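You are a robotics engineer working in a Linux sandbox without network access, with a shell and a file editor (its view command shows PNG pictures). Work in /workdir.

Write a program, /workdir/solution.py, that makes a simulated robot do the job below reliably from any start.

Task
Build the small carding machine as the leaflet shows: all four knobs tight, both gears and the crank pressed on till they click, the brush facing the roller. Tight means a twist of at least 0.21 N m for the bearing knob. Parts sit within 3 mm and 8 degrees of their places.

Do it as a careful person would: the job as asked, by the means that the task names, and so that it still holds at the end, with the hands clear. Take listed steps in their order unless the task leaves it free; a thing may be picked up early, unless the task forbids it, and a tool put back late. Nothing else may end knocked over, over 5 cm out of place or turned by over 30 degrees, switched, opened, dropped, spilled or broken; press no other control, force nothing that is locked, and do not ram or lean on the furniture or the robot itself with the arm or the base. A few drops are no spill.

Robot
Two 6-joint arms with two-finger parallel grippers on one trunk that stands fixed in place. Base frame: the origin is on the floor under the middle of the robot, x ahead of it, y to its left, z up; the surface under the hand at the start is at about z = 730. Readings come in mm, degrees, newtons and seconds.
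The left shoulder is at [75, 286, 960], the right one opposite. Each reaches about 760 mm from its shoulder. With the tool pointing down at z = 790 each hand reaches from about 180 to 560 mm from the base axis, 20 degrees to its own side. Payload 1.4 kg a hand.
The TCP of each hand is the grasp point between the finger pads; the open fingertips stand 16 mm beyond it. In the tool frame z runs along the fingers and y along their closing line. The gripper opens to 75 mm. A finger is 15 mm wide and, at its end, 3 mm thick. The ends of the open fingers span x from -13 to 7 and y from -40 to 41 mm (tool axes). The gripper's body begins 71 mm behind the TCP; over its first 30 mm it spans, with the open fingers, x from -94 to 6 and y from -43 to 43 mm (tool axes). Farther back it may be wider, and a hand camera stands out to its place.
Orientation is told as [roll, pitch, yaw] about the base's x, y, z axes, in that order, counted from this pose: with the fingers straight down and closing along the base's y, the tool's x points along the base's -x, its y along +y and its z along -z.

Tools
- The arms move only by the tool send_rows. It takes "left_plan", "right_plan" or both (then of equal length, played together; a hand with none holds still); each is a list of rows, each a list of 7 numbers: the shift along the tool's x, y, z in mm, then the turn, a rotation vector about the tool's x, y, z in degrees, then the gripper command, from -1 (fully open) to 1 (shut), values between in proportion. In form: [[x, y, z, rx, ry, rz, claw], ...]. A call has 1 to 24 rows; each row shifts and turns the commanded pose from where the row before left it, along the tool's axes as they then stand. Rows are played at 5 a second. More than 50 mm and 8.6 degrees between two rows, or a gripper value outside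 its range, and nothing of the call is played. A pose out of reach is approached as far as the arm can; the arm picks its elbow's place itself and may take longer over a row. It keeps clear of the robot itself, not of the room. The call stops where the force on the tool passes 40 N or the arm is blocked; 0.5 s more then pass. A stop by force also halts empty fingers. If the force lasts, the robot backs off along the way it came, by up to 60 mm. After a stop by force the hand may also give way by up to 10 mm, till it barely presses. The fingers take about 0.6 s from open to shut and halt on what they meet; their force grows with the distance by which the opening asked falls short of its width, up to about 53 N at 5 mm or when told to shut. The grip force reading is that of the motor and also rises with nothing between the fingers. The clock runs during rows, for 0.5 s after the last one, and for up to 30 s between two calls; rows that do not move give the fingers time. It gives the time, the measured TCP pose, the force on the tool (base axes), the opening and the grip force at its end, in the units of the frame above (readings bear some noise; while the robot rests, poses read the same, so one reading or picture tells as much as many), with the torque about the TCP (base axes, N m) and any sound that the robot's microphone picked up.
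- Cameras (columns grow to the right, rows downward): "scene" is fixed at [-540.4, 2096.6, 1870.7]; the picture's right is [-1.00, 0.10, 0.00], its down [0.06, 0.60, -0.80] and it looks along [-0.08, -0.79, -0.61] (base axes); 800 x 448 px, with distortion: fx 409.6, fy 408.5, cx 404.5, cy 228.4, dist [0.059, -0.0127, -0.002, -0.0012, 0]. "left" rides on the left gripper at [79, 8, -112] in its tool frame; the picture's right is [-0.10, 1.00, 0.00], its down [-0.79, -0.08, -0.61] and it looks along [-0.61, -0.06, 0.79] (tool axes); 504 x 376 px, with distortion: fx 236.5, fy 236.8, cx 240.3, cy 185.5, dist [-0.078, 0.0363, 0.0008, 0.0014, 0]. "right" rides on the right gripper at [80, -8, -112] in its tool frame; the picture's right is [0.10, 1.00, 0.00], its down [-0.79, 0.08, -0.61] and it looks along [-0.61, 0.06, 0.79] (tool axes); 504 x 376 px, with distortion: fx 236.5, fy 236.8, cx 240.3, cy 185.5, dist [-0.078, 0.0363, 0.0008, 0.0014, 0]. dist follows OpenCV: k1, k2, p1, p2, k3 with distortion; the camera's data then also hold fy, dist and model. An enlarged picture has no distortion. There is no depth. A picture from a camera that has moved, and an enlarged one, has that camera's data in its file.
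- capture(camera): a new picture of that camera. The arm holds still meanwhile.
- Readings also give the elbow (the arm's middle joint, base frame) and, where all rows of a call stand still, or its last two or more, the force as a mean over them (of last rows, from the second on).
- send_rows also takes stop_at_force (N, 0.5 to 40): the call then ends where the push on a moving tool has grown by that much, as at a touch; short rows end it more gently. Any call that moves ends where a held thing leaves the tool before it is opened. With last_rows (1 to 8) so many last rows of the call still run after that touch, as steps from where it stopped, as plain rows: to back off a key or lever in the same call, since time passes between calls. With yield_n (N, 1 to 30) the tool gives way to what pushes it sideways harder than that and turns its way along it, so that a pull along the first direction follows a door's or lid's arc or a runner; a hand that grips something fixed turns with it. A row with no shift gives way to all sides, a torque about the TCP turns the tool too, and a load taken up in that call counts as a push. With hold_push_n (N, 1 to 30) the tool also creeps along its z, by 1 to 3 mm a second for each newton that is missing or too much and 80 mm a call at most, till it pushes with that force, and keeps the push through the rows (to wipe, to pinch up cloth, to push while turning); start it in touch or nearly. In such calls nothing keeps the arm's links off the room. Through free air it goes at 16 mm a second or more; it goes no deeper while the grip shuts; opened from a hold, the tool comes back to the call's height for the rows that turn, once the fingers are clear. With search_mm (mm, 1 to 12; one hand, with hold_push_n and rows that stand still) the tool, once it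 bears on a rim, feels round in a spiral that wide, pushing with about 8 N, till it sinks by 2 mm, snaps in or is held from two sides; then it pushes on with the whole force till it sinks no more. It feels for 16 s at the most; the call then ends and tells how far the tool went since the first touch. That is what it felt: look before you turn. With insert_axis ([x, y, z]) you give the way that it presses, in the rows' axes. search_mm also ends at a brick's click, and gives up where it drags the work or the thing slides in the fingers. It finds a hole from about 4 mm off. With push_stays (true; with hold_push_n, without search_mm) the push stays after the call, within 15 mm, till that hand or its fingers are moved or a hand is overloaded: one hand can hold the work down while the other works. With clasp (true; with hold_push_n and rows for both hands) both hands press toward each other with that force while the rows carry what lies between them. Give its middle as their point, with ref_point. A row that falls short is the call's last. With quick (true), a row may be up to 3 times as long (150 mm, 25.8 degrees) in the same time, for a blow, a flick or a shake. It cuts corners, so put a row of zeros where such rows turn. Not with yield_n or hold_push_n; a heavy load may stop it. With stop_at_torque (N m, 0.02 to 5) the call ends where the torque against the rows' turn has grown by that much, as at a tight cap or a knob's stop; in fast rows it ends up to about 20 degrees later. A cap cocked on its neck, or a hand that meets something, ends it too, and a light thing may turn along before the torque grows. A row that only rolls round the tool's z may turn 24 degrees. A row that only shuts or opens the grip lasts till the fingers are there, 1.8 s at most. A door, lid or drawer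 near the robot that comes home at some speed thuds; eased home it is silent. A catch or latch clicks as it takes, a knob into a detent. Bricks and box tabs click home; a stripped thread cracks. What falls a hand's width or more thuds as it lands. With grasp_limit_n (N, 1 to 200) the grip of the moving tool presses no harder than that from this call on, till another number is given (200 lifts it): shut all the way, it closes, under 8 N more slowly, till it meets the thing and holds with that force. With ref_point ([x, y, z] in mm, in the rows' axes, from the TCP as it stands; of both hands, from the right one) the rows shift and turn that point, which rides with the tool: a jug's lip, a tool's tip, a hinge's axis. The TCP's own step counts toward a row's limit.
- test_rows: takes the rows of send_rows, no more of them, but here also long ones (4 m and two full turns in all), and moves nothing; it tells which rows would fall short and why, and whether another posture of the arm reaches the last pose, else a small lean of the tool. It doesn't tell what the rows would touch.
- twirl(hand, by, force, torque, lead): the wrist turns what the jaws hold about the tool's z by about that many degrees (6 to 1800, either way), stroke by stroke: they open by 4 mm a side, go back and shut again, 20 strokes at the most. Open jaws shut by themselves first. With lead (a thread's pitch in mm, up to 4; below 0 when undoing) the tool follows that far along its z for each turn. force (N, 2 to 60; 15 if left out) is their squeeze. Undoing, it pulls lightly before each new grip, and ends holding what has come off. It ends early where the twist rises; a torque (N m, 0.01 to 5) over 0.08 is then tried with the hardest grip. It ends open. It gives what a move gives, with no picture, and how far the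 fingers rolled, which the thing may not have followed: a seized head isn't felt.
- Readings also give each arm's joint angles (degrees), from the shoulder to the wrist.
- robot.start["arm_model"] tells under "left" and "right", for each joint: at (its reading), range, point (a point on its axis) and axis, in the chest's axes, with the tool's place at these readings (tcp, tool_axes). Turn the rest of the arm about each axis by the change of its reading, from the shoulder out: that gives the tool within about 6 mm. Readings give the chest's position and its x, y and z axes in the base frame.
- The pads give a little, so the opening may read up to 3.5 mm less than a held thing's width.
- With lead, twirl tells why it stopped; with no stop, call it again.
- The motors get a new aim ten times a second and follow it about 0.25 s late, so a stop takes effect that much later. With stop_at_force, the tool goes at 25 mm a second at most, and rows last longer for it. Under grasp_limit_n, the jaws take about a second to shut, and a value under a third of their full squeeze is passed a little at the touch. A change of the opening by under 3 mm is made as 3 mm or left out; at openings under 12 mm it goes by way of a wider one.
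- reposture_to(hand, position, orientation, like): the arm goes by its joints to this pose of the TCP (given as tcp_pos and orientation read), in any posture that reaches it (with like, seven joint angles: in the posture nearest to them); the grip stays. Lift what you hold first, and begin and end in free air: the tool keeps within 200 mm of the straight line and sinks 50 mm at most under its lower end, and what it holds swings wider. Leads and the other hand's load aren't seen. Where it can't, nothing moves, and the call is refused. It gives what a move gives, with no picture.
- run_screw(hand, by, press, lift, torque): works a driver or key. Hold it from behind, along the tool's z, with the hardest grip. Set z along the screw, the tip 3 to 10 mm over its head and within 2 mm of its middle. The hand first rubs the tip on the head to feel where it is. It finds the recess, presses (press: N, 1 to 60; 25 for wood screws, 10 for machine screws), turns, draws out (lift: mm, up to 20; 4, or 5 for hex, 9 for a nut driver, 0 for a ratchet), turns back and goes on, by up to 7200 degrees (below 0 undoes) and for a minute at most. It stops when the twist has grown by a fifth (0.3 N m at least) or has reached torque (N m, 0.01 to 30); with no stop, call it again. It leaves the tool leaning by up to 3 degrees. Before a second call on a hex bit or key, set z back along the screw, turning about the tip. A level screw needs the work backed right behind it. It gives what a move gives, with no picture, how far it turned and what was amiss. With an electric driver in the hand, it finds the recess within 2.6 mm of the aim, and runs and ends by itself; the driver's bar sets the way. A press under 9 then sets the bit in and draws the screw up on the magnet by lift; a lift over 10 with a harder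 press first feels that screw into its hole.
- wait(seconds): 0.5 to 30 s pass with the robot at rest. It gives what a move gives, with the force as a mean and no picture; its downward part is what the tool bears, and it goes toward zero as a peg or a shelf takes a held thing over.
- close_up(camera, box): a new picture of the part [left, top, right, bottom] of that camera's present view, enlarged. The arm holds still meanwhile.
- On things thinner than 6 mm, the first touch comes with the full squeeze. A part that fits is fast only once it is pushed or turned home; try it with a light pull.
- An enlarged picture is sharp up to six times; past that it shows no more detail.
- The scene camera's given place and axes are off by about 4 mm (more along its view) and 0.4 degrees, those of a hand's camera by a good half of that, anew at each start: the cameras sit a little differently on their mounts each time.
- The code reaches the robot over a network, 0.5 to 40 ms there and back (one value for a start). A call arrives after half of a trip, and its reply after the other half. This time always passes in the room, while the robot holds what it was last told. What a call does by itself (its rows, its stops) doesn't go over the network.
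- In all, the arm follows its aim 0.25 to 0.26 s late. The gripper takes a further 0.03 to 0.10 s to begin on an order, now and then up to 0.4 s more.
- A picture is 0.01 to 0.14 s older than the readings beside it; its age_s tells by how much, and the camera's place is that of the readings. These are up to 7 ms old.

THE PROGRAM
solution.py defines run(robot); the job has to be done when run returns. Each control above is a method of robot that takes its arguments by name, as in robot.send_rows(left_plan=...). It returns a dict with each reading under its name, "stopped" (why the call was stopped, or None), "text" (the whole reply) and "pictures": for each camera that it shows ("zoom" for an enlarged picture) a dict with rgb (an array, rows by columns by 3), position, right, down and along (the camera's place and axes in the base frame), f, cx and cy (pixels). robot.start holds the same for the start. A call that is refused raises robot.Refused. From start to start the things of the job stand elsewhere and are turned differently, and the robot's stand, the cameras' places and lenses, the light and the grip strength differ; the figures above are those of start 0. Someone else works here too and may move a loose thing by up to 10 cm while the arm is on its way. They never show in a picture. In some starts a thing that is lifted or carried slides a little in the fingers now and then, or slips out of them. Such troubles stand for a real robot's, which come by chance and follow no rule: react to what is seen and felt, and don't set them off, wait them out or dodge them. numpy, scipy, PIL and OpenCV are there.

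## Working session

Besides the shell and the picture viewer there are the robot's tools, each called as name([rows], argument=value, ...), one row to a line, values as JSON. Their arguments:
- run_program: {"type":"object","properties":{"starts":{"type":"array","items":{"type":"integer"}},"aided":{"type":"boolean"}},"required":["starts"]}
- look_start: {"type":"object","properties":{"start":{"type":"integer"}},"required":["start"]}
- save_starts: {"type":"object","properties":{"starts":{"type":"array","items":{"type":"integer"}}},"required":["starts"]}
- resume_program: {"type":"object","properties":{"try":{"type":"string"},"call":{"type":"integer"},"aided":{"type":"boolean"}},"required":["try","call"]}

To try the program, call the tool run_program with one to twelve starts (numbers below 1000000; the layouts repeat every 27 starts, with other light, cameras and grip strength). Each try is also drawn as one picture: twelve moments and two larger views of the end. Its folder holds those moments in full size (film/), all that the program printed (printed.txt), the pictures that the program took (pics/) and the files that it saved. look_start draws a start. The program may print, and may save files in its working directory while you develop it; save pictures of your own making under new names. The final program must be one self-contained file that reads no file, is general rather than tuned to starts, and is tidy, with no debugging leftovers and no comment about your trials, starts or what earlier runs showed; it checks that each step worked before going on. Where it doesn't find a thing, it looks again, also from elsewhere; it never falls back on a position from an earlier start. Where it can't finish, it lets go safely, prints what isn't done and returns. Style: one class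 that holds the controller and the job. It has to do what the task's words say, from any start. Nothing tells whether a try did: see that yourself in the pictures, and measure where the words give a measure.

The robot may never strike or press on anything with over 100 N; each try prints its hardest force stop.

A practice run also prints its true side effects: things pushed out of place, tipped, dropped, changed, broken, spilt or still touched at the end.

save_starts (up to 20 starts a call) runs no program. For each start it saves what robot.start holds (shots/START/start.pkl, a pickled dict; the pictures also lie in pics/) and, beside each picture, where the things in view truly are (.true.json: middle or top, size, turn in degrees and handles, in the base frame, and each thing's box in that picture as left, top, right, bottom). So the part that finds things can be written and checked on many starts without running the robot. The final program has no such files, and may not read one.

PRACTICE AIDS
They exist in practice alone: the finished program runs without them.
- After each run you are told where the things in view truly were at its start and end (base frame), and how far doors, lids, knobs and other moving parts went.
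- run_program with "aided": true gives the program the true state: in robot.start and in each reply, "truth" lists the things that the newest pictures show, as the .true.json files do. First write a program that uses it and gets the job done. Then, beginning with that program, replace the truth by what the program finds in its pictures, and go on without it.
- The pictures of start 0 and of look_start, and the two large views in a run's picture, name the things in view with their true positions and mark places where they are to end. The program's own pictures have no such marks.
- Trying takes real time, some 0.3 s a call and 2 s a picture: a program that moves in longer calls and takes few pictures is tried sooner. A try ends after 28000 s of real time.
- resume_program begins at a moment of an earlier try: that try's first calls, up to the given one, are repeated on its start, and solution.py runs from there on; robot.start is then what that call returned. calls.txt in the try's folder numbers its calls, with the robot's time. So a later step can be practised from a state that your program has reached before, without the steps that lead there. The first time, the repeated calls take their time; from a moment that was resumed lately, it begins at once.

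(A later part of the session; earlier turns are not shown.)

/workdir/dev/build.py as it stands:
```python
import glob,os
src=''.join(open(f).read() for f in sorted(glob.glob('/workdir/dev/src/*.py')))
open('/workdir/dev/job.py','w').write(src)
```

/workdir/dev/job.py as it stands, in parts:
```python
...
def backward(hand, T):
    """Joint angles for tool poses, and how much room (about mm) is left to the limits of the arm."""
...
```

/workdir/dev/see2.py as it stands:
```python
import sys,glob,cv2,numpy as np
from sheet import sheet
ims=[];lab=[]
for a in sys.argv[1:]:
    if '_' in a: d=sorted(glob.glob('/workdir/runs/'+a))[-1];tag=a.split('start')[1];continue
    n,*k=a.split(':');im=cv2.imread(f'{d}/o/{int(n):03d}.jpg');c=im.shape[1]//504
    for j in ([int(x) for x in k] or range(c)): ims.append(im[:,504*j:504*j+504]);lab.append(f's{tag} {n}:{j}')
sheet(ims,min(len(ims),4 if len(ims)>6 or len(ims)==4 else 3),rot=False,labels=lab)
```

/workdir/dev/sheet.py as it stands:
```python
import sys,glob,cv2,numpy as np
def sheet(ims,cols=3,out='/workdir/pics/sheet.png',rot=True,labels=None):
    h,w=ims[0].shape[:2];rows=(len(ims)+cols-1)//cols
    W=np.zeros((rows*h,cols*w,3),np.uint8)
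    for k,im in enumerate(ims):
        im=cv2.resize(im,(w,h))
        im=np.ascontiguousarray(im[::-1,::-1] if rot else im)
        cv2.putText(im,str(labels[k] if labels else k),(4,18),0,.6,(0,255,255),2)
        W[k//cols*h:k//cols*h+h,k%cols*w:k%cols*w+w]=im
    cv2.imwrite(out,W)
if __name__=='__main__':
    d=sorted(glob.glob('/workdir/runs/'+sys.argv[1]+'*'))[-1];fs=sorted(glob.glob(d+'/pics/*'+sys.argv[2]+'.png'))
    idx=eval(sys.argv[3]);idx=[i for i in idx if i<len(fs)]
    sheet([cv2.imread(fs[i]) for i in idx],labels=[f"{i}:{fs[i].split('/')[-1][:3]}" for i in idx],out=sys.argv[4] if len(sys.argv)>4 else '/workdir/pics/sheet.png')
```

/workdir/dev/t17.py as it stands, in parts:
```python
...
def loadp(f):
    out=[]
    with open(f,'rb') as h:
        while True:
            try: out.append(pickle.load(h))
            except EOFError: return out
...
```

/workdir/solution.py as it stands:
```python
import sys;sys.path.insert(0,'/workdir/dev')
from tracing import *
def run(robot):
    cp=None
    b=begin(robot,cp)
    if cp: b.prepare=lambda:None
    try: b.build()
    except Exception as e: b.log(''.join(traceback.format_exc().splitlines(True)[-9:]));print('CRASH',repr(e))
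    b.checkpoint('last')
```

```bash
cd /workdir; python3 dev/see2.py 054_start29 49 50 53 54 57 58 ; cd dev;  export PYTHONPATH=/workdir/dev:$PYTHONPATH; cat > t22.py <<'E'
from t17 import *
for p in loadp('/workdir/runs/054_start12/plays.pkl'):
    if p['n'] in (366,374):
        print(p['n'],p['stack'],p['q0'],p['q'],p['F']);print(backward(p['hand'],p['aims'])[0][[0,6,9,10,11,14,15,16,-1]],p['pose'][:3,3])
E
python3 t22.py; cd ..; grep -v "ODD\|real " runs/054_start5/log.txt | sed -n '/engage cap near cap/,/mount far left/p' | sed -E 's/ cam (\[[^]]*\] ?)+//' | cut -c1-160 | head -40; grep "find block" runs/054_start29/log.txt | head -4
```

```text
366 ['follow', 'go_to', 'travel', 'hand_over', 'f', 'fetch', 'fit_part'] [ 39.2 -21.8 133.3   6.   67.7 -62.9] [ 37.1 -15.3 158.  -53.9  69.6 -67.9] [-0.2, -0.9, -0.1]
 557   712  > engage cap near cap
 563   722   look#117 lr| frame 0.85/402  | cap 0.88/176 [0.6 0.3 -1.3 -0.5 -0.1 -0.1]
 565   725   settle left 2 miss [0.6 -0.2 0.0 0.5 -0.3 0.4]
 569   725   look#118 rllr| frame 0.82/731  | cap 0.88/434 [-0.1 0.3 -0.1 -0.2 0.1 -0.2]
 572   729   settle left 3 miss [-0.6 0.1 -0.7 -0.2 0.1 -0.7]
 575   730   look#119 lr| frame 0.83/380  | cap 0.76/182 [0.1 -0.2 0.3 -0.1 -0.1 0.1]
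 575   730   offset short [22.5 22.4] entry 31 aside [0.4 0.3]
 577   737  stir 1.2 [0.9 -0.5 6.7 -0.3 -0.6 -0.2] -> [0.8 -1.1 7.2 -0.0 -0.3 -0.2]
 577   737  > release cap frame
 578   738   fingers left 28 -> 28.1
 579   740  > review cap near cap
 581   740   look#120 lr| frame 0.78/454  | cap 0.76/182 [0.0 0.0 0.0 0.0 0.0 0.0]
 581   740  offset short [5.6 5.0] entry 31 aside [1.0 0.1]
 581   740  > recover
 584   748   > find_frame
 586   751    look#121 l| frame 0.90/285  | cap 0.65/148 [0.2 0.1 -0.2 0.2 -0.5 0.1]
 588   754    look#122 r| frame 0.91/307  | cap 0.80/152 [0.0 0.0 -0.0 -0.0 -0.3 -0.0]
 588   754    frame at [-55.9 1.7 0.1 0.0 -0.2 10.5]
 588   754  CHECKPOINT near cap again
 588   754  > inspect cap
 590   760   look#123 l| frame 0.96/300  | cap 0.82/241 [0.0 0.0 -0.0 0.0 -0.2 0.0]
 592   764   look#124 l| frame 0.87/282  | cap 0.95/260 [-0.1 -0.0 0.0 0.0 0.3 0.0]
 592   764   guises cap 42.0(5.7) 40.0(27.0) *97.0(57.4) 32.4(20.1)
 592   764   find cap True 0.90 [539.4 -50.5 835.5] up [-0.0 0.0 -1.0]
 592   764  offset short [18.7 19.0] entry 31 aside [0.3 0.1]
 592   764  plan cap 31.8 left at[0.0 83.9 -10.8] z[0.0 -0.3 0.9] right at[0.0 -10.8 -3.9] z[0.0 0.9 0.3] left at[0.0 82.0 11.3] z[0.0 -0.2 -1.0]
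 592   764  > grasp cap
 593   769   fingers left 28 -> 28.1
 595   773   settle left 0 miss [1.8 -0.2 1.8]
 596   773   look#125 l| frame 0.75/127  | cap 0.74/158 [0.2 -1.2 -0.1 -0.8 -0.5 0.2]
 601   778   settle left 5 miss [-0.5 0.6 -0.7]
 602   778   look#126 l| frame 0.78/137  | cap 0.75/156 [-0.1 0.5 -0.1 0.6 -0.3 -0.2]
 603   779   settle left 1 miss [0.1 -0.3 0.8]
 604   780   fingers left 0 -> 17.2
 606   782   look#127 l| frame 0.85/97  | cap 0.92/79 [0.2 -0.1 -0.7 0.1 0.2 0.1]
 606   782  plan cap 25.1 left at[0.0 83.9 -11.6] z[-0.0 -0.3 0.9] right at[0.0 -10.8 -3.9] z[0.0 0.9 0.3] left at[0.0 82.0 11.3] z[0.0 -0.2 -1.0]
 606   782  > hand_over cap
 609   790   > grasp cap
 610   790    fingers right 28 -> 28.1
 613   797    settle right 1 miss [-0.0 1.2 -0.5]
  20    26  find block True 0.79 [545.1 327.7 749.3] up [-0.0 -0.0 1.0]
  20    26  find block True 0.97 [458.4 432.3 737.4] up [0.0 0.9 0.4]
 164   238   find block True 0.91 [544.6 327.8 750.1] up [-0.0 0.0 1.0]
 218   296   find block True 0.68 [458.2 427.5 730.1] up [0.0 1.0 0.1]Traceback (most recent call last):
  File "/workdir/dev/t22.py", line 4, in <module>
    print(p['n'],p['stack'],p['q0'],p['q'],p['F']);print(backward(p['hand'],p['aims'])[0][[0,6,9,10,11,14,15,16,-1]],p['pose'][:3,3])
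                                                         ~~~~~~~~~~~~~~~~~~~~~~~~~~~~~~~~^^^^^^^^^^^^^^^^^^^^^^^^^^^
IndexError: index 11 is out of bounds for axis 0 with size 11
```

View /workdir/pics/sheet.png

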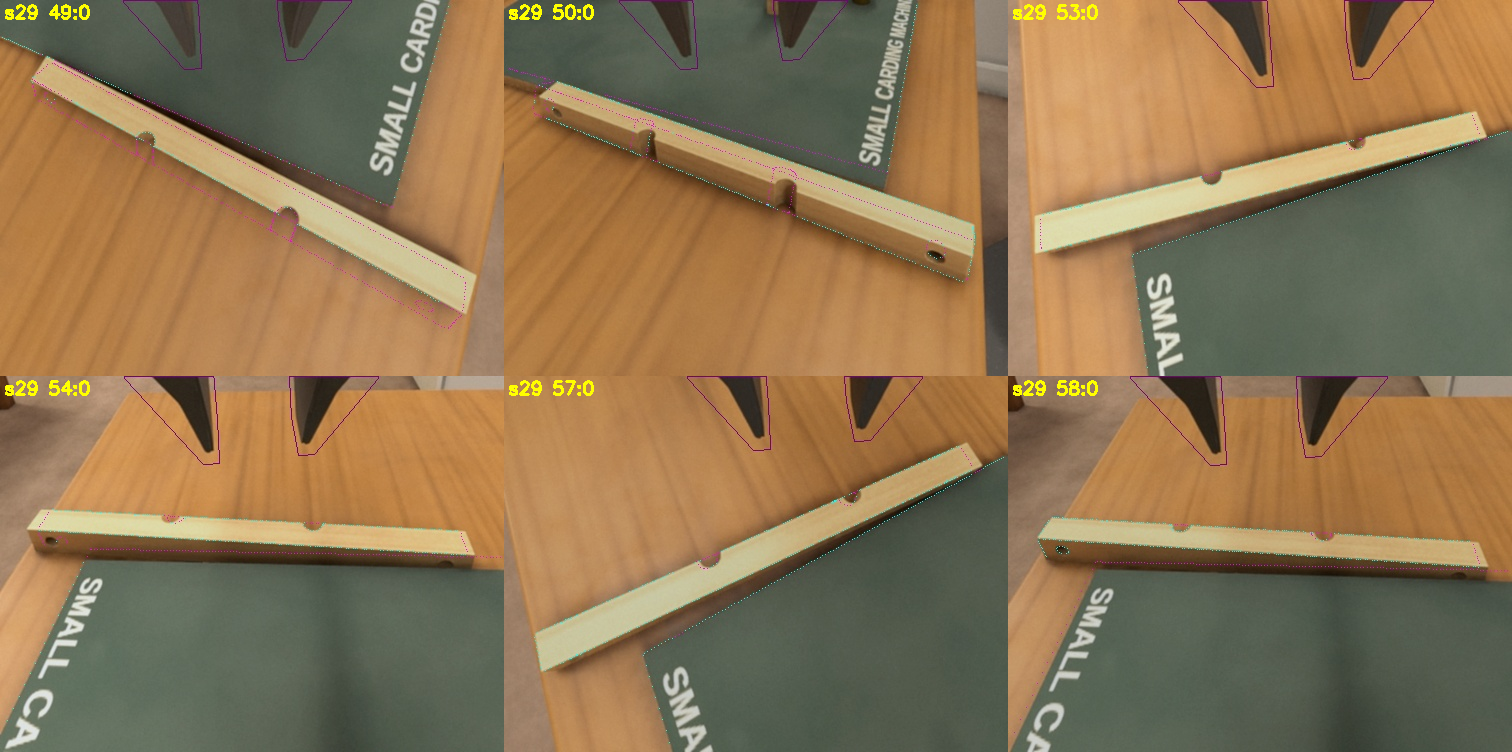

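```bash
cd /workdir/dev;  export PYTHONPATH=/workdir/dev:$PYTHONPATH; cat > t22.py <<'E'
from t17 import *
for p in loadp('/workdir/runs/054_start12/plays.pkl'):
    if p['n'] in (366,374):
        print(p['n'],p['stack'],p['q0'],p['q'],p['F']);print(backward(p['hand'],p['aims'])[0][-8:],p['pose'][:3,3],p['pose'][:3,2])
E
python3 t22.py; cd ..; grep -v "ODD\|real " runs/054_start5/log.txt | sed -n '/mount near cap/,/engage cap near/p' | grep -v "settle\|fingers" | sed -E 's/ cam (\[[^]]*\] ?)+//' | cut -c1-160 | head -30; grep "find cap\|guises cap" runs/054_start5/log.txt | head -4
```

```text
366 ['follow', 'go_to', 'travel', 'hand_over', 'f', 'fetch', 'fit_part'] [ 39.2 -21.8 133.3   6.   67.7 -62.9] [ 37.1 -15.3 158.  -53.9  69.6 -67.9] [-0.2, -0.9, -0.1]
[[ 38.58 -20.2  141.03 -12.7   68.39 -64.25]
 [ 38.27 -19.39 144.05 -20.1   68.59 -64.92]
 [ 37.97 -18.57 147.07 -27.49  68.78 -65.59]
 [ 37.66 -17.76 150.09 -34.89  68.98 -66.26]
 [ 37.36 -16.94 153.11 -42.28  69.18 -66.93]
 [ 37.06 -16.13 156.13 -49.67  69.37 -67.6 ]
 [ 36.9  -15.72 157.64 -53.37  69.47 -67.94]
 [ 36.84 -15.55 158.24 -54.85  69.51 -68.07]] [ 359.8  -48.3 1045.4] [0.54 0.84 0.02]
374 ['follow', 'go_to', 'travel', 'hand_over', 'f', 'fetch', 'fit_part'] [ -4.  -16.5 110.8  60.6  90.6  -4.4] [ 33.7 -28.  157.  -38.4  58.1 -19.3] [0.7, 0.3, -0.4]
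[[ 19.   -23.57 138.74   0.14  70.5  -13.27]
 [ 21.59 -24.39 141.98  -6.81  68.15 -14.33]
 [ 24.17 -25.21 145.21 -13.73  65.82 -15.4 ]
 [ 26.75 -26.03 148.43 -20.64  63.48 -16.46]
 [ 29.33 -26.85 151.65 -27.55  61.15 -17.52]
 [ 31.9  -27.66 154.87 -34.44  58.82 -18.57]
 [ 33.18 -28.07 156.48 -37.89  57.66 -19.1 ]
 [ 33.7  -28.23 157.12 -39.27  57.19 -19.32]] [ 306.3  -44.7 1042. ] [ 0.41  0.91 -0.01]
 520   662 > mount near cap
 520   662  CHECKPOINT near cap
 520   662  > inspect cap
 522   666   look#109 r| frame 0.00/0  | cap 0.79/245 [0.0 0.0 0.0 0.1 -0.0 0.0]
 524   669   look#110 r| frame 0.00/0  | cap 0.83/224 [0.0 -0.0 -0.0 0.0 -0.0 0.0]
 524   669   guises cap *41.9(14.5) 4.6(4.2) 27.8(1.0) 13.2(7.8)
 524   669   find cap True 0.78 [609.0 -423.3 749.1] up [-0.0 0.0 -1.0]
 524   669  offset short [-67.9 -67.2] entry 31 aside [311.6 477.4]
 524   669  plan cap 21.3 right at[0.0 11.5 -9.6] z[0.0 -0.8 0.6] left at[-0.0 -80.0 11.5] z[0.0 0.0 -1.0]
 524   669  > grasp cap
 529   679   look#111 r| frame 0.91/19  | cap 0.86/168 [0.2 0.2 0.3 -0.3 0.0 0.1]
 532   681   look#112 r| frame 0.00/0  | cap 0.85/150 [-0.2 -0.2 -0.1 0.3 -0.0 -0.0]
 537   685   look#113 r| frame 0.84/8  | cap 0.97/143 [-0.5 0.1 0.3 -0.1 0.0 0.3]
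 537   685  plan cap 16.4 right at[0.0 11.6 -9.9] z[0.0 -0.8 0.6] left at[-0.0 -80.0 11.5] z[0.0 0.0 -1.0]
 537   685  > hand_over cap
 541   698   > grasp cap
 547   704    look#114 lr| frame 0.65/44  | cap 0.92/101 [-0.0 -0.0 0.0 -0.0 -0.0 -0.1]
 551   707    look#115 lr| frame 0.61/36  | cap 0.92/108 [-0.1 0.0 -0.0 -0.0 -0.1 -0.0]
 557   712    look#116 lr| frame 0.74/57  | cap 0.98/71 [0.1 -0.7 -0.1 0.1 0.2 0.4]
 557   712  plan cap 2.0 left at[-0.1 -80.9 11.2] z[-0.0 -0.0 -1.0]
 557   712  > engage cap near cap
  20    24  guises cap 27.0(-2.3) 13.5(-1.7) *29.6(0.6) 17.1(0.2)
  20    24  find cap True 0.98 [543.7 -387.9 745.2] up [0.0 0.0 1.0]
  20    24  guises cap *25.1(1.1) 8.9(-0.1) 22.0(-0.7) 10.4(-0.3)
  20    24  find cap True 0.95 [607.4 -423.0 745.0] up [-0.0 0.0 1.0]
```

```bash
cd /workdir; ls dev dev/src; wc dev/src/*; cat full.sh
```

```text
dev:
__pycache__
ba.py
base.py
body.py
build.py
c2.py
c3.py
cams22.pkl
cams_047_start12.pkl
cams_047_start25.pkl
col.py
dbg.py
e1.py
ed.py
feas.py
feas2.py
job.py
kin.py
kinfit.py
kinfit2.py
lg.sh
m1.pkl
m1.py
m2.pkl
m2.py
m3.py
measure.py
o1
o2
p1.py
p2.py
p3.py
p4.py
p5.py
see.py
see2.py
sheet.py
src
src_047
src_048
src_052
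st
t1.py
t10.py
t11.py
t12.py
t13.py
t14.py
t15.py
t16.py
t17.py
t18.py
t19.py
t2.py
t20.py
t21.py
t22.py
t23.py
t3.py
t4.py
t5.py
t6.py
t7.py
t8.py
t9.py
tones.pkl
tracing.py
tri.py
truth.py
x1.py

dev/src:
a_geometry.py
b_shapes.py
c_kit.py
c_kit2.py
d_state.py
e_vision.py
f_finding.py
g_motion.py
h_planning.py
i_handling.py
i_screwing.py
i_tpress.py
i_udrag.py
j_job.py
   204   1356   8716 dev/src/a_geometry.py
   176   1367  10064 dev/src/b_shapes.py
   145   1044   7258 dev/src/c_kit.py
   107   1072   7054 dev/src/c_kit2.py
   178    905   8370 dev/src/d_state.py
   289   2004  16788 dev/src/e_vision.py
   259   1872  16180 dev/src/f_finding.py
   341   2288  19781 dev/src/g_motion.py
   141   1008   8774 dev/src/h_planning.py
   298   1794  16924 dev/src/i_handling.py
    66    401   3782 dev/src/i_screwing.py
    77    486   4370 dev/src/i_tpress.py
    85    594   5044 dev/src/i_udrag.py
   134    608   6020 dev/src/j_job.py
  2500  16799 139125 total
#!/bin/bash
# whole job, traced; with RUN CP it goes on from a checkpoint
python3 /workdir/dev/build.py
if [ -z "$1" ]; then CP=None; else CP="'$(ls -d /workdir/runs/$1*|tail -1)/cp_$2.pkl'"; grep "CHECKPOINT ${2//_/ }\$" $(ls -d /workdir/runs/$1*|tail -1)/log.txt|tail -1; ls -d /workdir/runs/$1*|tail -1; fi
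cat > /workdir/solution.py <<EOT
import sys;sys.path.insert(0,'/workdir/dev')
from tracing import *
def run(robot):
    cp=$CP
    b=begin(robot,cp)
    if cp: b.prepare=lambda:None
    try: b.build()
    except Exception as e: b.log(''.join(traceback.format_exc().splitlines(True)[-9:]));print('CRASH',repr(e))
    b.checkpoint('last')
EOT
```

```bash
cd /workdir/dev/src; cat g_motion.py h_planning.py
```

```text
    # ------------------------------------------------------------ keeping clear

    def arm_shape(self, hand, q, opening=None):
        """Centres (..., n, 3) and radii of spheres that fill a hand and its arm."""
        local = hand_centres(self.opening(hand) if opening is None else opening)
        links, radii = arm_spheres(hand, q)
        centres = np.concatenate([carry(self.tool_at(hand, q), local), carry(self.base_error(hand), links)], -2)
        return centres, np.r_[HAND_SPHERES[:, 3], radii]

    def gaps(self, centres, radii, without=(), beyond=30.0):
        """The least distance from each set of spheres (m, n, 3) to the things on the bench."""
        points, radii = centres.reshape(-1, 3), np.broadcast_to(radii, centres.shape[:-1]).ravel()
        gap = np.full(len(points), beyond)
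        for thing in self.things:
            if thing.lost or any(thing is t for t in without):
                continue
            model = thing.model
            local = carry(inverse(self.where(thing)), points)
            near = (np.abs(local - model.centre) - model.extent).max(1) < radii + beyond
            for size in (radii <= 13, radii > 13):
                chosen = np.flatnonzero(near & size)
                if len(chosen):
                    found = distance(model, local[chosen], beyond + radii[chosen].max()) - radii[chosen]
                    gap[chosen] = np.minimum(gap[chosen], found)
        return gap.reshape(centres.shape[:-1]).min(-1)

    @staticmethod
    def arms_gap(centres, radii, other_centres, other_radii):
        """The least distance from each set of spheres (m, n, 3) to one other set."""
        gap = (cdist(centres.reshape(-1, 3), other_centres) - other_radii).min(1, initial=np.inf)
        return (gap.reshape(centres.shape[:-1]) - radii).min(-1)

    def read_shape(self, hand, q, opening=None, effort=0.0):
        """Like arm_shape, but where the robot takes the arm to be, which is what it guards itself by."""
        q = self.as_read(hand, q) + effort
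        links, radii = arm_spheres(hand, q)
        centres = carry(forward(hand, q)[0], hand_centres(self.opening(hand) if opening is None else opening))
        return np.concatenate([centres, links], -2), np.r_[HAND_SPHERES[:, 3], radii]

    def own_gap(self, hand, q, opening):
        """The room between a hand and the robot itself, both as it truly stands and as the robot reads it."""
        both = np.array([q, self.as_read(hand, q)])
        links, radii = arm_spheres(hand, both)
        bulk = HAND_SPHERES[:, 3] > 9
        centres = np.concatenate([carry(forward(hand, both)[0], hand_centres(opening)[..., bulk, :]), links[..., :1, :]], -2)
        sizes = np.r_[HAND_SPHERES[bulk, 3], radii[0]]
        trunk = distance(TRUNK, centres.reshape(-1, 3)).reshape(centres.shape[:-1]) - sizes
        upper_arm = length(centres[0, :, -21:-1, None] - links[0, :, None, -3:]) - sizes[-21:-1, None] - radii[-3:]
        return np.minimum(trunk.min((0, 2)), upper_arm.min((1, 2)))

    def clearance(self, hand, q, opening=None, without=(), with_load=False, mind_other=False, beyond=30.0):
        """The room left round an arm at each of the joint angles q (m, 6)."""
        load, opening = self.arms[hand].load, self.opening(hand) if opening is None else opening
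        centres, radii = self.arm_shape(hand, q, opening)
        gap = self.own_gap(hand, q, opening)
        if load and with_load:
            cloud = carry(self.tool_at(hand, q) @ load.local, load.model.cloud)
            gap = np.minimum(gap, distance(TRUNK, cloud.reshape(-1, 3)).reshape(len(q), -1).min(1))
            centres, radii = np.concatenate([centres, cloud], 1), np.pad(radii, (0, cloud.shape[1]))
        skipped = [*without, load] + ([] if mind_other else [self.arms[OTHER[hand]].load])
        gap = np.minimum(gap, self.gaps(centres, radii, skipped, beyond))
        if mind_other:
            other = self.arm_shape(OTHER[hand], self.joints(OTHER[hand]))
            near = (length(other[0][:, None] - centres.reshape(-1, 3)[::7]).min(1) < 170) & (other[1] > 4)
            gap = np.minimum(gap, self.arms_gap(centres, radii, other[0][near], other[1][near]) - 10)
        return gap

    def lead_out(self, hand, q):
        """The nearest joint angles, a straight move up or back from q, that leave arm and load good room."""
        T, steps = self.tool_at(hand, q), np.arange(0, 130, 8.0)
        ways = unit(np.array([Z, -T[:3, 2], Z - T[:3, 2], -X, Z - X, Z + Y, Z - Y]))
        lines, room = self.joints_for(hand, shifted(T, steps[:, None] * ways[:, None]))
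        gap = self.clearance(hand, lines.reshape(-1, 6), with_load=True, mind_other=True, beyond=25).reshape(room.shape)
        narrowest = np.minimum.accumulate(np.where((room > 2) | (steps == 0), gap, -np.inf), 1)
        merit = np.where(narrowest > min(gap[0, 0] - 0.7, 9), np.minimum(gap, 24) - 0.04 * steps, -np.inf)
        return lines.reshape(-1, 6)[merit.argmax()]

    def route(self, hand, start, goal, margin):
        """Joint angles to pass on the way to goal, such that arm and load keep a margin; None if there are none."""
        ends = forward(hand, [start, goal])[0]
        end_gaps = self.clearance(hand, np.array([start, goal]), with_load=True, mind_other=True)
        stops = [start, goal, self.rest_joints(hand)]
        for T, rise, back in itertools.product(ends, (35, 80, 140, 210), (0, 0.6, 1.5)):
            inward = unit((SHOULDER * [1, SIDE[hand], 1] - T[:3, 3]) * [1, 1, 0])
            q, room = backward(hand, shifted(T, rise * (Z + back * inward)))
            stops += [q] if room > 2 else []
        for T, back in itertools.product(ends, (40, 90)):
            q, room = backward(hand, T @ pose(-back * Z))
            stops += [q] if room > 2 else []
        for share in self.random.uniform(size=20):
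            q = start + share * (goal - start) + self.random.normal(size=6) * 18 - [0, 20, 0, 0, 0, 0]
            stops += [q] if backward(hand, forward(hand, q)[0])[1] > 10 and q[2] > 25 else []
        stops = np.array(stops)
        roomy = self.clearance(hand, stops, with_load=True, mind_other=True) > margin
        vias = [k for k in range(2, len(stops)) if roomy[k]]
        cost = length((stops[:, None] - stops) * [1.5, 1.5, 1.2, 0.8, 0.8, 0.5]) + 8
        ways = [(0, *via, 1) for count in (0, 1, 2) for via in itertools.permutations(vias, count)]
        ways += [(0, a, 2, b, 1) for a, b in itertools.permutations(vias[1:], 2) if roomy[2]]
        ways.sort(key=lambda way: cost[way[:-1], way[1:]].sum())
        free = {}

        def passable(a, b):
            if (a, b) not in free:
                q = np.linspace(stops[a], stops[b], int(cost[a, b] / 2.5) + 2)
                tools = forward(hand, q)[0]
                need = np.full(len(q), margin)
                for end, gap in zip(ends, end_gaps):
                    need = np.minimum(need, gap - 1 + 0.15 * length(tools[:, :3, 3] - end[:3, 3]))
                free[a, b] = (self.clearance(hand, q, with_load=True, mind_other=True, beyond=margin + 1) > need).all()
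            return free[a, b]

        for way in ways:
            legs = list(zip(way, way[1:]))
            if len(free) < 150 and all(free.get(leg, True) for leg in legs) and all(passable(*leg) for leg in legs):
                return stops[list(way)]
        return None

    @staticmethod
    def rest_joints(hand):
        return backward(hand, pose([270, SIDE[hand] * 320, 1010], spin(1, -15) @ DOWN))[0]

    # ------------------------------------------------------------ moving

    def as_read(self, hand, q):
        """The joint readings at which the arm truly stands at q."""
        return q - self.joint_error(hand, q - self.joint_error(hand, q))

    def effort(self, hand, force, point, q=None):
        """By how much the soft joints must be aimed beyond where they stand to exert a force at a point."""
        _, points, axes = forward(hand, self.joints(hand) if q is None else q)
        return (np.cross(point[..., None, :] - points, force) * axes).sum(-1) / 1000 * (1 / STIFFNESS + USUAL_FLEX)

    def burden(self, hand, q):
        """The effort that bears the weight of the hand's load."""
        load = self.arms[hand].load
        return self.effort(hand, WEIGHTS[load.kind] * Z, (self.tool_at(hand, q) @ load.local)[..., :3, 3], q) if load else 0.0

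    def aim_for(self, hand, q):
        """The joint angles to command for the arm to truly stand at q."""
        return self.as_read(hand, q) + self.burden(hand, q) + self.arms[hand].sag

    def aimed(self, hand, sag=None):
        """The true pose that the tool would have if nothing held it back."""
        q = backward(hand, self.arms[hand].aim)[0] - (self.arms[hand].sag if sag is None else sag)
        q = q + self.joint_error(hand, q)
        return self.tool_at(hand, q - self.burden(hand, q))

    def play(self, hand, aims, opening=None, again=True, **options):
        """Set the fingers, then command a run of poses. Gives False where a twist or the arm's reach ended it."""
        arm, asked = self.arms[hand], aims
        if opening is not None:
            arm.claw, aims = float(np.clip(1 - 2 * opening / FULL_OPENING, -1, 1)), [arm.aim, *aims]
        for first in range(0, len(aims), 24):
            chunk = np.asarray(aims[first:first + 24])
            before = np.concatenate([[arm.aim], chunk[:-1]])
            steps = inverse(before) @ chunk
            rows = np.c_[steps[:, :3, 3], Rotation.from_matrix(steps[:, :3, :3]).as_rotvec(degrees=True),
                         np.full(len(steps), arm.claw)]
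            try:
                self.take_reading(self.robot.send_rows(**{hand + '_plan': rows.round(4).tolist()}, **options))
            except self.robot.Refused as refusal:
                raise Trouble(f'a move of the {hand} arm was refused: {refusal}') from refusal
            arm.aim, stopped = chunk[-1], self.reading['stopped']
            if stopped:
                arm.aim = self.read_pose(hand)
                if again and not first and re.search('row 1 .*blocked', stopped):
                    return self.play(hand, asked, opening, False, **options)
                if 'torque grew' not in stopped:
                    raise Trouble(stopped.split(';')[0])
                return False
            short = re.search(r'out of reach.*?row (\d+).*?short by ([\d.]+) mm and ([\d.]+) deg', self.reading['text'])
            if short:
                row = int(short[1]) - 1
                back = difference(chunk[row], before[row])
                sizes = length(back.reshape(2, 3))
                share = sizes @ [float(short[2]), float(short[3])] / max(sizes @ sizes, 1e-9)
                arm.aim = nudged(chunk[row], min(share, 1) * back)
                return False
        return True

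    def follow(self, hand, stops, pace):
        """Go through true joint angles in straight joint moves, easing in and out."""
        self.arms[hand].sag = np.zeros(6)
        stops = [backward(hand, self.arms[hand].aim)[0]] + [self.aim_for(hand, q) for q in stops]
        q = np.concatenate([np.linspace(a, b, 40, endpoint=False) for a, b in zip(stops, stops[1:])] + [stops[-1:]])
        tools = forward(hand, q)[0]
        steps = difference(tools[:-1], tools[1:])
        effort = np.maximum.reduce([length(steps[:, :3]) / 36, length(steps[:, 3:]) / 7.5,
                                    np.abs(np.diff(q, axis=0)).max(1) / 8]) / pace
        done = np.r_[0, np.cumsum(effort + 1e-9)]
        speeds = np.ones(int(done[-1]) + 3)
        speeds[[0, -2, -1]] = 0.5, 0.5, 0.2
        marks = np.cumsum(speeds) / speeds.sum() * done[-1]
        return self.play(hand, forward(hand, np.array([np.interp(marks, done, joint) for joint in q.T]).T)[0])

    def travel(self, hand, goal):
        """Like go_to, but the other arm makes room if it has to."""
        alone, together = (self.clearance(hand, goal[None], with_load=True, mind_other=minded)[0] for minded in (False, True))
        if together < min(alone, 25) and not self.arms[OTHER[hand]].load:
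            self.rest(OTHER[hand])
        try:
            self.go_to(hand, goal)
        except Trouble:
            if self.reading['stopped'] or self.arms[OTHER[hand]].load:
                raise
            self.rest(OTHER[hand])
            self.go_to(hand, goal)

    def go_to(self, hand, goal):
        """Go to true joint angles by a clear way, with a straight run where start or end is tight."""
        start = self.joints(hand)
        ends = self.lead_out(hand, start), self.lead_out(hand, goal)
        for margin, pace in ((22, 1), (11, 0.4)):
            stops = self.route(hand, *ends, margin)
            if stops is not None:
                break
        else:
            raise Trouble(f'there is no clear way for the {hand} arm')
        arrived = np.abs(stops[0] - start).max() < 0.3 or self.glide(hand, self.tool_at(hand, stops[0]), 14)
        arrived = arrived and self.follow(hand, stops[1:], pace)
        arrived = arrived and (np.abs(stops[-1] - goal).max() < 0.3 or self.glide(hand, self.tool_at(hand, goal), 10))
        if not arrived:
            raise Trouble(f'the {hand} arm was stopped on its way')

    def rest(self, hand):
        if np.abs(self.joints(hand) - self.rest_joints(hand)).max() > 4:
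            self.go_to(hand, self.rest_joints(hand))
            if not self.arms[hand].load and length(difference(self.arms[hand].aim, self.read_pose(hand))) > 14:
                self.arms[hand].aim = self.read_pose(hand)

    def trace(self, hand, tools, efforts=0.0, **options):
        """Lead the tool through true poses that lie close together; efforts are added to the joints' aims."""
        q = self.aim_for(hand, self.joints_for(hand, tools)[0]) + efforts
        return self.play(hand, forward(hand, q)[0], **options)

    def glide(self, hand, goal, step=8.0, **options):
        """Move the tool along a straight line."""
        start = self.aimed(hand)
        change = difference(start, goal)
        count = int(max(length(change[:3]), 2 * length(change[3:])) / step) + 1
        return self.trace(hand, nudged(start, np.outer(np.arange(1, count + 1) / count, change)), **options)

    def ease(self, hand, goal):
        """Take the aim straight through the joints to a pose near the tool, which lets any push fade."""
        start = backward(hand, self.arms[hand].aim)[0]
        end = self.aim_for(hand, self.joints_for(hand, goal)[0])
        count = int(np.abs(end - start).max() / 2) + 2
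        self.play(hand, forward(hand, np.linspace(start, end, count + 1)[1:])[0])

    def settle(self, hand, goal, spots, tolerance, way=Z, lead=()):
        """Correct the aim till spots that ride on the tool stand within tolerance; along way counts less.

        With lead, the tool first creeps in from those distances along way, so that no joint has to turn back.
        """
        arm, sag = self.arms[hand], self.arms[hand].sag
        for short in [*lead] + [0] * (7 - len(lead) // 2):
            aim = shifted(goal, short * way)
            if length(difference(self.aimed(hand), aim)) > 0.2 and not self.glide(hand, aim):
                raise Trouble(f'the {hand} hand was stopped')
            here = self.where(hand)
            miss = carry(here, spots) - carry(aim, spots)
            excused = (0.75 if lead else 0.6) * np.outer(miss @ way, way)
            if not short and length(miss - excused).max() < tolerance:
                return
            if length((self.aimed(hand, 0) - here)[:3, 3]) > 19 and length(miss).max() > 4:
                arm.sag = sag
                self.ease(hand, here)
                raise Trouble(f'the {hand} hand is held back')
            wanted, reached = self.joints_for(hand, np.array([shifted(aim, excused.mean(0) * bool(lead)), here]))[0]
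            arm.sag = np.clip(arm.sag + 0.75 * (wanted - reached), -4, 4)

    def fingers(self, hand, opening):
        self.play(hand, [], opening)

    def snap(self, hand, points=None, least=90):
        """A view from a hand's camera, enlarged to just hold the given points."""
        lens = self.arms[hand].lens
        size = np.array(lens['rgb'].shape[1::-1])
        low, high = np.zeros(2), size
        if points is not None:
            seen = carry(inverse(self.camera(hand)), points)
            pixels = lens['f'] * seen[:, :2] / np.maximum(seen[:, 2:], 20) + [lens['cx'], lens['cy']]
            pixels = np.clip(pixels, 0, size)
            half = size / 2 * np.clip(((np.ptp(pixels, axis=0) + 24) / size).max(), least / size[0], 1)
            middle = np.clip((pixels.min(0) + pixels.max(0)) / 2, half, size - half)
            low, high = middle - half, middle + half
        picture = self.robot.close_up(camera=hand, box=[int(round(v)) for v in (*low, *high)])['pictures']['zoom']
        if self.bench.lost:
            self.balance(hand, picture)
        return self.prepare_view(hand, picture)

    def viewpoints(self, hand, points, ranges, through=(), unlike=(), faces=Z):
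        """Joint angles from which the hand's camera sees the points, the best first.

        The things in through hide nothing. Lines of sight like those in unlike are avoided, and so are
        those that graze a plane with the normal faces.
        """
        arm, target = self.arms[hand], points.mean(0)
        away, bearing, slant, roll = grid(ranges, np.arange(0, 360, 20), (12, 27, 42, 57, 72), (-60, -30, 0, 30, 60))
        R = spin(2, bearing) @ spin(1, -slant) @ DOWN @ spin(2, roll) @ spin(1, 17)
        sight = R @ spin(1, -17) @ Z
        q, room = self.joints_for(hand, pose(target - away[:, None] * sight - R @ arm.mount[:3, 3], R))
        cameras = self.tool_at(hand, q) @ arm.mount
        seen = carry(inverse(cameras), points)
        across, down = seen[..., 0] / seen[..., 2], seen[..., 1] / seen[..., 2]
        framed = (np.abs(across) < 1) & (down > -0.77) & (down < -0.12)
        cost = away / 250 + slant / 90 + length(q - self.joints(hand)) / 120
        cost += 5 * np.exp(-(sight @ faces / 0.35) ** 2)
        for earlier in unlike:
            cost += 2 * np.exp(-(length(sight - earlier) / 0.5) ** 2)
        chosen = np.flatnonzero((room > 20) & (cameras[:, 0, 3] > 150))
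        chosen = chosen[np.argsort((cost - 4 * framed.mean(1))[chosen])[:150]]
        if len(chosen):
            chosen = chosen[self.clearance(hand, q[chosen], with_load=True, mind_other=True) > 25][:50]
        centres, radii = self.arm_shape(OTHER[hand], self.joints(OTHER[hand]))
        for k in chosen:
            origin = cameras[k, :3, 3]
            rays = points - origin
            along = np.clip((centres - origin) @ rays.T / (rays ** 2).sum(1), 0, 1)
            free = (length(origin + along[..., None] * rays - centres[:, None]) > radii[:, None]).all(0)
            free &= self.first_hits(origin, rays, without=through)[0] > 1 - 3 / length(rays)
            cost[k] -= 5 * (framed[k] & free).mean()
        return q[chosen[np.argsort(cost[chosen])]]

    def look_at(self, hand, points, ranges, through=(), unlike=()):
        """Bring a hand's camera to a good place and take in a view of the points."""
        places = self.viewpoints(hand, points, ranges, through, unlike)
        if len(places) < 20 and not self.arms[OTHER[hand]].load:
            self.rest(OTHER[hand])
            places = self.viewpoints(hand, points, ranges, through, unlike)
        for q in places[:6]:
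            try:
                self.travel(hand, q)
            except Trouble:
                continue
            view = self.snap(hand, points)
            self.absorb([view])
            view.sight = unit(points.mean(0) - self.camera(hand)[:3, 3])
            return self.keep(view)
        raise Trouble(f'the {hand} camera has no place to look from')


    # ------------------------------------------------------------ choosing grips

    def hold_costs(self, hand, tools, widths, way, without):
        """What it costs to stand at each tool pose, to back off from it, and to draw the part out along way."""
        stages = np.stack([tools, tools @ pose(-BACK_OFF * Z), shifted(tools, way / 2), shifted(tools, way)])
        q, room = self.joints_for(hand, stages)
        room, costs = room.min(0), np.full(len(tools), np.inf)
        body = carry(tools, [[-44, 0, -110]])[:, 0]
        left = np.flatnonzero((room > 7) & (body[:, 2] > self.where(self.bench)[2, 3] + 25))
        gap = np.full(len(tools), np.inf)
        for stage in q:
            if len(left):
                found = self.clearance(hand, stage[left], widths[left] + SPARE, without, beyond=9)
                gap[left] = np.minimum(gap[left], found)
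                left = left[found > 0.5]
        if len(left):
            sight = carry(tools[left], np.linspace(self.arms[hand].mount[:3, 3], 10 * Z, 12)[:-2])
            hidden = self.gaps(sight, 0.0, without) < 2
            hidden |= distance(TRUNK, sight.reshape(-1, 3)).reshape(len(left), -1).min(1) < 15
            costs[left] = strain(room[left]) + 4 * np.exp(-gap[left] / 2.5) + 1.5 * (1 + tools[left, 2, 2]) + 6 * hidden
            costs[left] += self.dislike(tools[left])
        return costs

    def dislike(self, tools):
        """A cost of tool poses that changes with each attempt, so that a choice that failed is not made again."""
        return length(self.whim) + unit(tools[..., :3, 2] + 0.7 * tools[..., :3, 0]) @ self.whim

    def way_out(self, thing):
        """The shift that frees a part from its seat or from what stands round it."""
        T, frame = self.where(thing), self.where(self.frame)
        for place in (place for place in self.seats if place.kind == thing.kind):
            short, aside = self.offset(thing, place)
            if short.min() < place.entry and aside.max() < 4:
                return frame[:3, :3] @ place.way * (place.entry - short.min() + place.hover)
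        rises = np.arange(15, 80, 10)
        free = self.gaps(carry(shifted(T, np.outer(rises, Z)), thing.model.cloud), 0.0, [thing]) > 8
        return rises[free.argmax()] * Z

    def target(self, place, short=0.0):
        """Where a part belongs when it is short of its seat; gears and crank go by their roller as it lies."""
        goal = shifted(place.home, short * place.way)
        if place.axle is None:
            return self.where(self.frame) @ goal
        roller = self.seats[place.axle]
        return self.where(roller.part) @ inverse(roller.home) @ goal

    def offset(self, thing, place):
        """How far the spots of a part are short of its seat, and how far to the side of it."""
        on_frame = place.home @ inverse(self.target(place)) @ self.where(thing) @ GRIPS[thing.kind].turns
        miss = carry(on_frame, place.spots) - carry(place.home, place.spots)
        miss = miss[length(miss).max(1).argmin()]
        short = miss @ place.way
        return short, length(miss - np.outer(short, place.way))

    def seat_costs(self, hand, thing, place, tools, widths):
        """What it costs to bring a part to its seat with each of the grips."""
        way = self.where(self.frame)[:3, :3] @ place.way * (place.entry - place.rest + place.hover)
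        return self.hold_costs(hand, self.target(place, place.rest) @ tools, widths, way, [thing])

    def end_costs(self, thing, place):
        """For each hand and grip, the cost at the seat of the best grip of that family."""
        grips, costs = GRIPS[thing.kind], {}
        for hand in SIDE:
            each = self.seat_costs(hand, thing, place, grips.tool, grips.width)
            costs[hand] = np.tile(each.reshape(len(grips.turns), -1).min(0), len(grips.turns))
        return costs

    def lean_costs(self, hand, thing, tools, widths, leans, without=()):
        """Costs (lean, grip) of taking a part up from where it lies."""
        tools, way = self.where(thing) @ tools, self.way_out(thing)
        return np.array([self.hold_costs(hand, askew(tools, lean), widths + abs(lean) / 3, way, [thing, *without]) + abs(lean) / 2
                         for lean in leans])

    def start_costs(self, thing, without=()):
        """For each hand and grip, the cost of taking a part up; askew, if there is no good square grip."""
        grips = GRIPS[thing.kind]
        for leans in (LEANS[:1], LEANS):
            costs = {hand: self.lean_costs(hand, thing, grips.tool, grips.width, leans, without).min(0) for hand in SIDE}
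            if min((grips.cost + cost).min() for cost in costs.values()) < 10:
                break
        return costs

    def meeting_poses(self, thing, count):
        """Poses in the free air between the arms at which a part might change hands."""
        places = self.random.uniform([260, -110, 890], [420, 110, 1000], (count, 3))
        return pose(places, Rotation.random(count, self.random).as_matrix()) @ pose(-thing.model.centre)

    def meeting_costs(self, hand, poses, tools):
        """Costs (pose, grip) of holding a part in the air with each of the grips."""
        held = poses[:, None] @ tools
        room = np.minimum(self.joints_for(hand, held)[1], self.joints_for(hand, held @ pose(-BACK_OFF * Z))[1])
        crossing = SIDE[hand] * held[..., 1, 2]
        fit = (room > 15) & (held[..., 2, 2] < 0.35) & (crossing < 0.3)
        return np.where(fit, strain(np.maximum(room, 15)) + crossing + 1, np.inf)

    @staticmethod
    def hands_apart(tools, widths, other_tools, other_widths):
        """The room between two hands on one part, for each pair of grips."""
        radii = HAND_SPHERES[:, 3] + 0.06 * (14 - HAND_SPHERES[:, 2])
        others = carry(other_tools, hand_centres(other_widths + SPARE)).reshape(-1, 3)
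        return np.array([((cdist(own, others) - radii[:, None]).min(0).reshape(len(other_tools), -1) - radii).min(1)
                         for own in carry(tools, hand_centres(widths + SPARE))])

    def plan(self, thing, starts, ends):
        """The cheapest run of holds (hand, tool pose on the part, width) that brings a part to its seat, if any."""
        grips, nodes = GRIPS[thing.kind], {}
        for hand in SIDE:
            noise = self.random.uniform(0, 3, len(grips.cost))
            ranks = [np.argsort(grips.cost + cost + noise)[:count]
                     for cost, count in ((starts[hand], 45), (ends[hand], 60), (noise, 45))]
            chosen = np.unique(np.concatenate(ranks + [[(grips.cost + starts[hand] + ends[hand]).argmin()]]))
            nodes[hand] = SimpleNamespace(tool=grips.tool[chosen], width=grips.width[chosen], cost=grips.cost[chosen],
                                          start=starts[hand][chosen], end=ends[hand][chosen])
        if isinstance(thing.parent, str):
            own, width = nodes[thing.parent], self.arms[thing.parent].width
            own.tool[0], own.width[0], own.cost[0], own.start[0] = inverse(thing.local), width, 0, 0
            own.end[0] = ends['held']
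        runs = {hand: [(cost, [(hand, k)]) for k, cost in enumerate(n.cost + n.start)] for hand, n in nodes.items()}
        best, links = (TOO_COSTLY, []), None
        for handovers in range(3):
            done = [(cost + end, run) for hand in SIDE for (cost, run), end in zip(runs[hand], nodes[hand].end)]
            best = min([best] + done, key=lambda item: item[0])
            if best[0] < (handovers + 1) * (HANDOVER + 4) or handovers == 2:
                break
            links = links or self.links(thing, nodes)
            totals = {hand: np.array([cost for cost, _ in runs[OTHER[hand]]])[:, None] + links[hand] for hand in SIDE}
            runs = {hand: [(totals[hand][i, k] + nodes[hand].cost[k], runs[OTHER[hand]][i][1] + [(hand, k)])
                           for k, i in enumerate(totals[hand].argmin(0))] for hand in SIDE}
        return [SimpleNamespace(hand=hand, tool=nodes[hand].tool[k], width=nodes[hand].width[k], cost=best[0])
                for hand, k in best[1]]

    def links(self, thing, nodes):
        """For each taking hand, the cost (giver's grip, taker's grip) of a handover."""
        left, right, poses = nodes['left'], nodes['right'], self.meeting_poses(thing, 1500)
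        effort = np.full((len(left.tool), len(right.tool)), np.inf)
        for a, b in zip(self.meeting_costs('left', poses, left.tool), self.meeting_costs('right', poses, right.tool)):
            effort = np.minimum(effort, a[:, None] + b)
        apart = self.hands_apart(left.tool, left.width, right.tool, right.width)
        cost = np.where(apart > 2, HANDOVER + effort + 5 * np.exp(-np.abs(apart) / 4), np.inf)
        return {'right': cost, 'left': cost.T}
```

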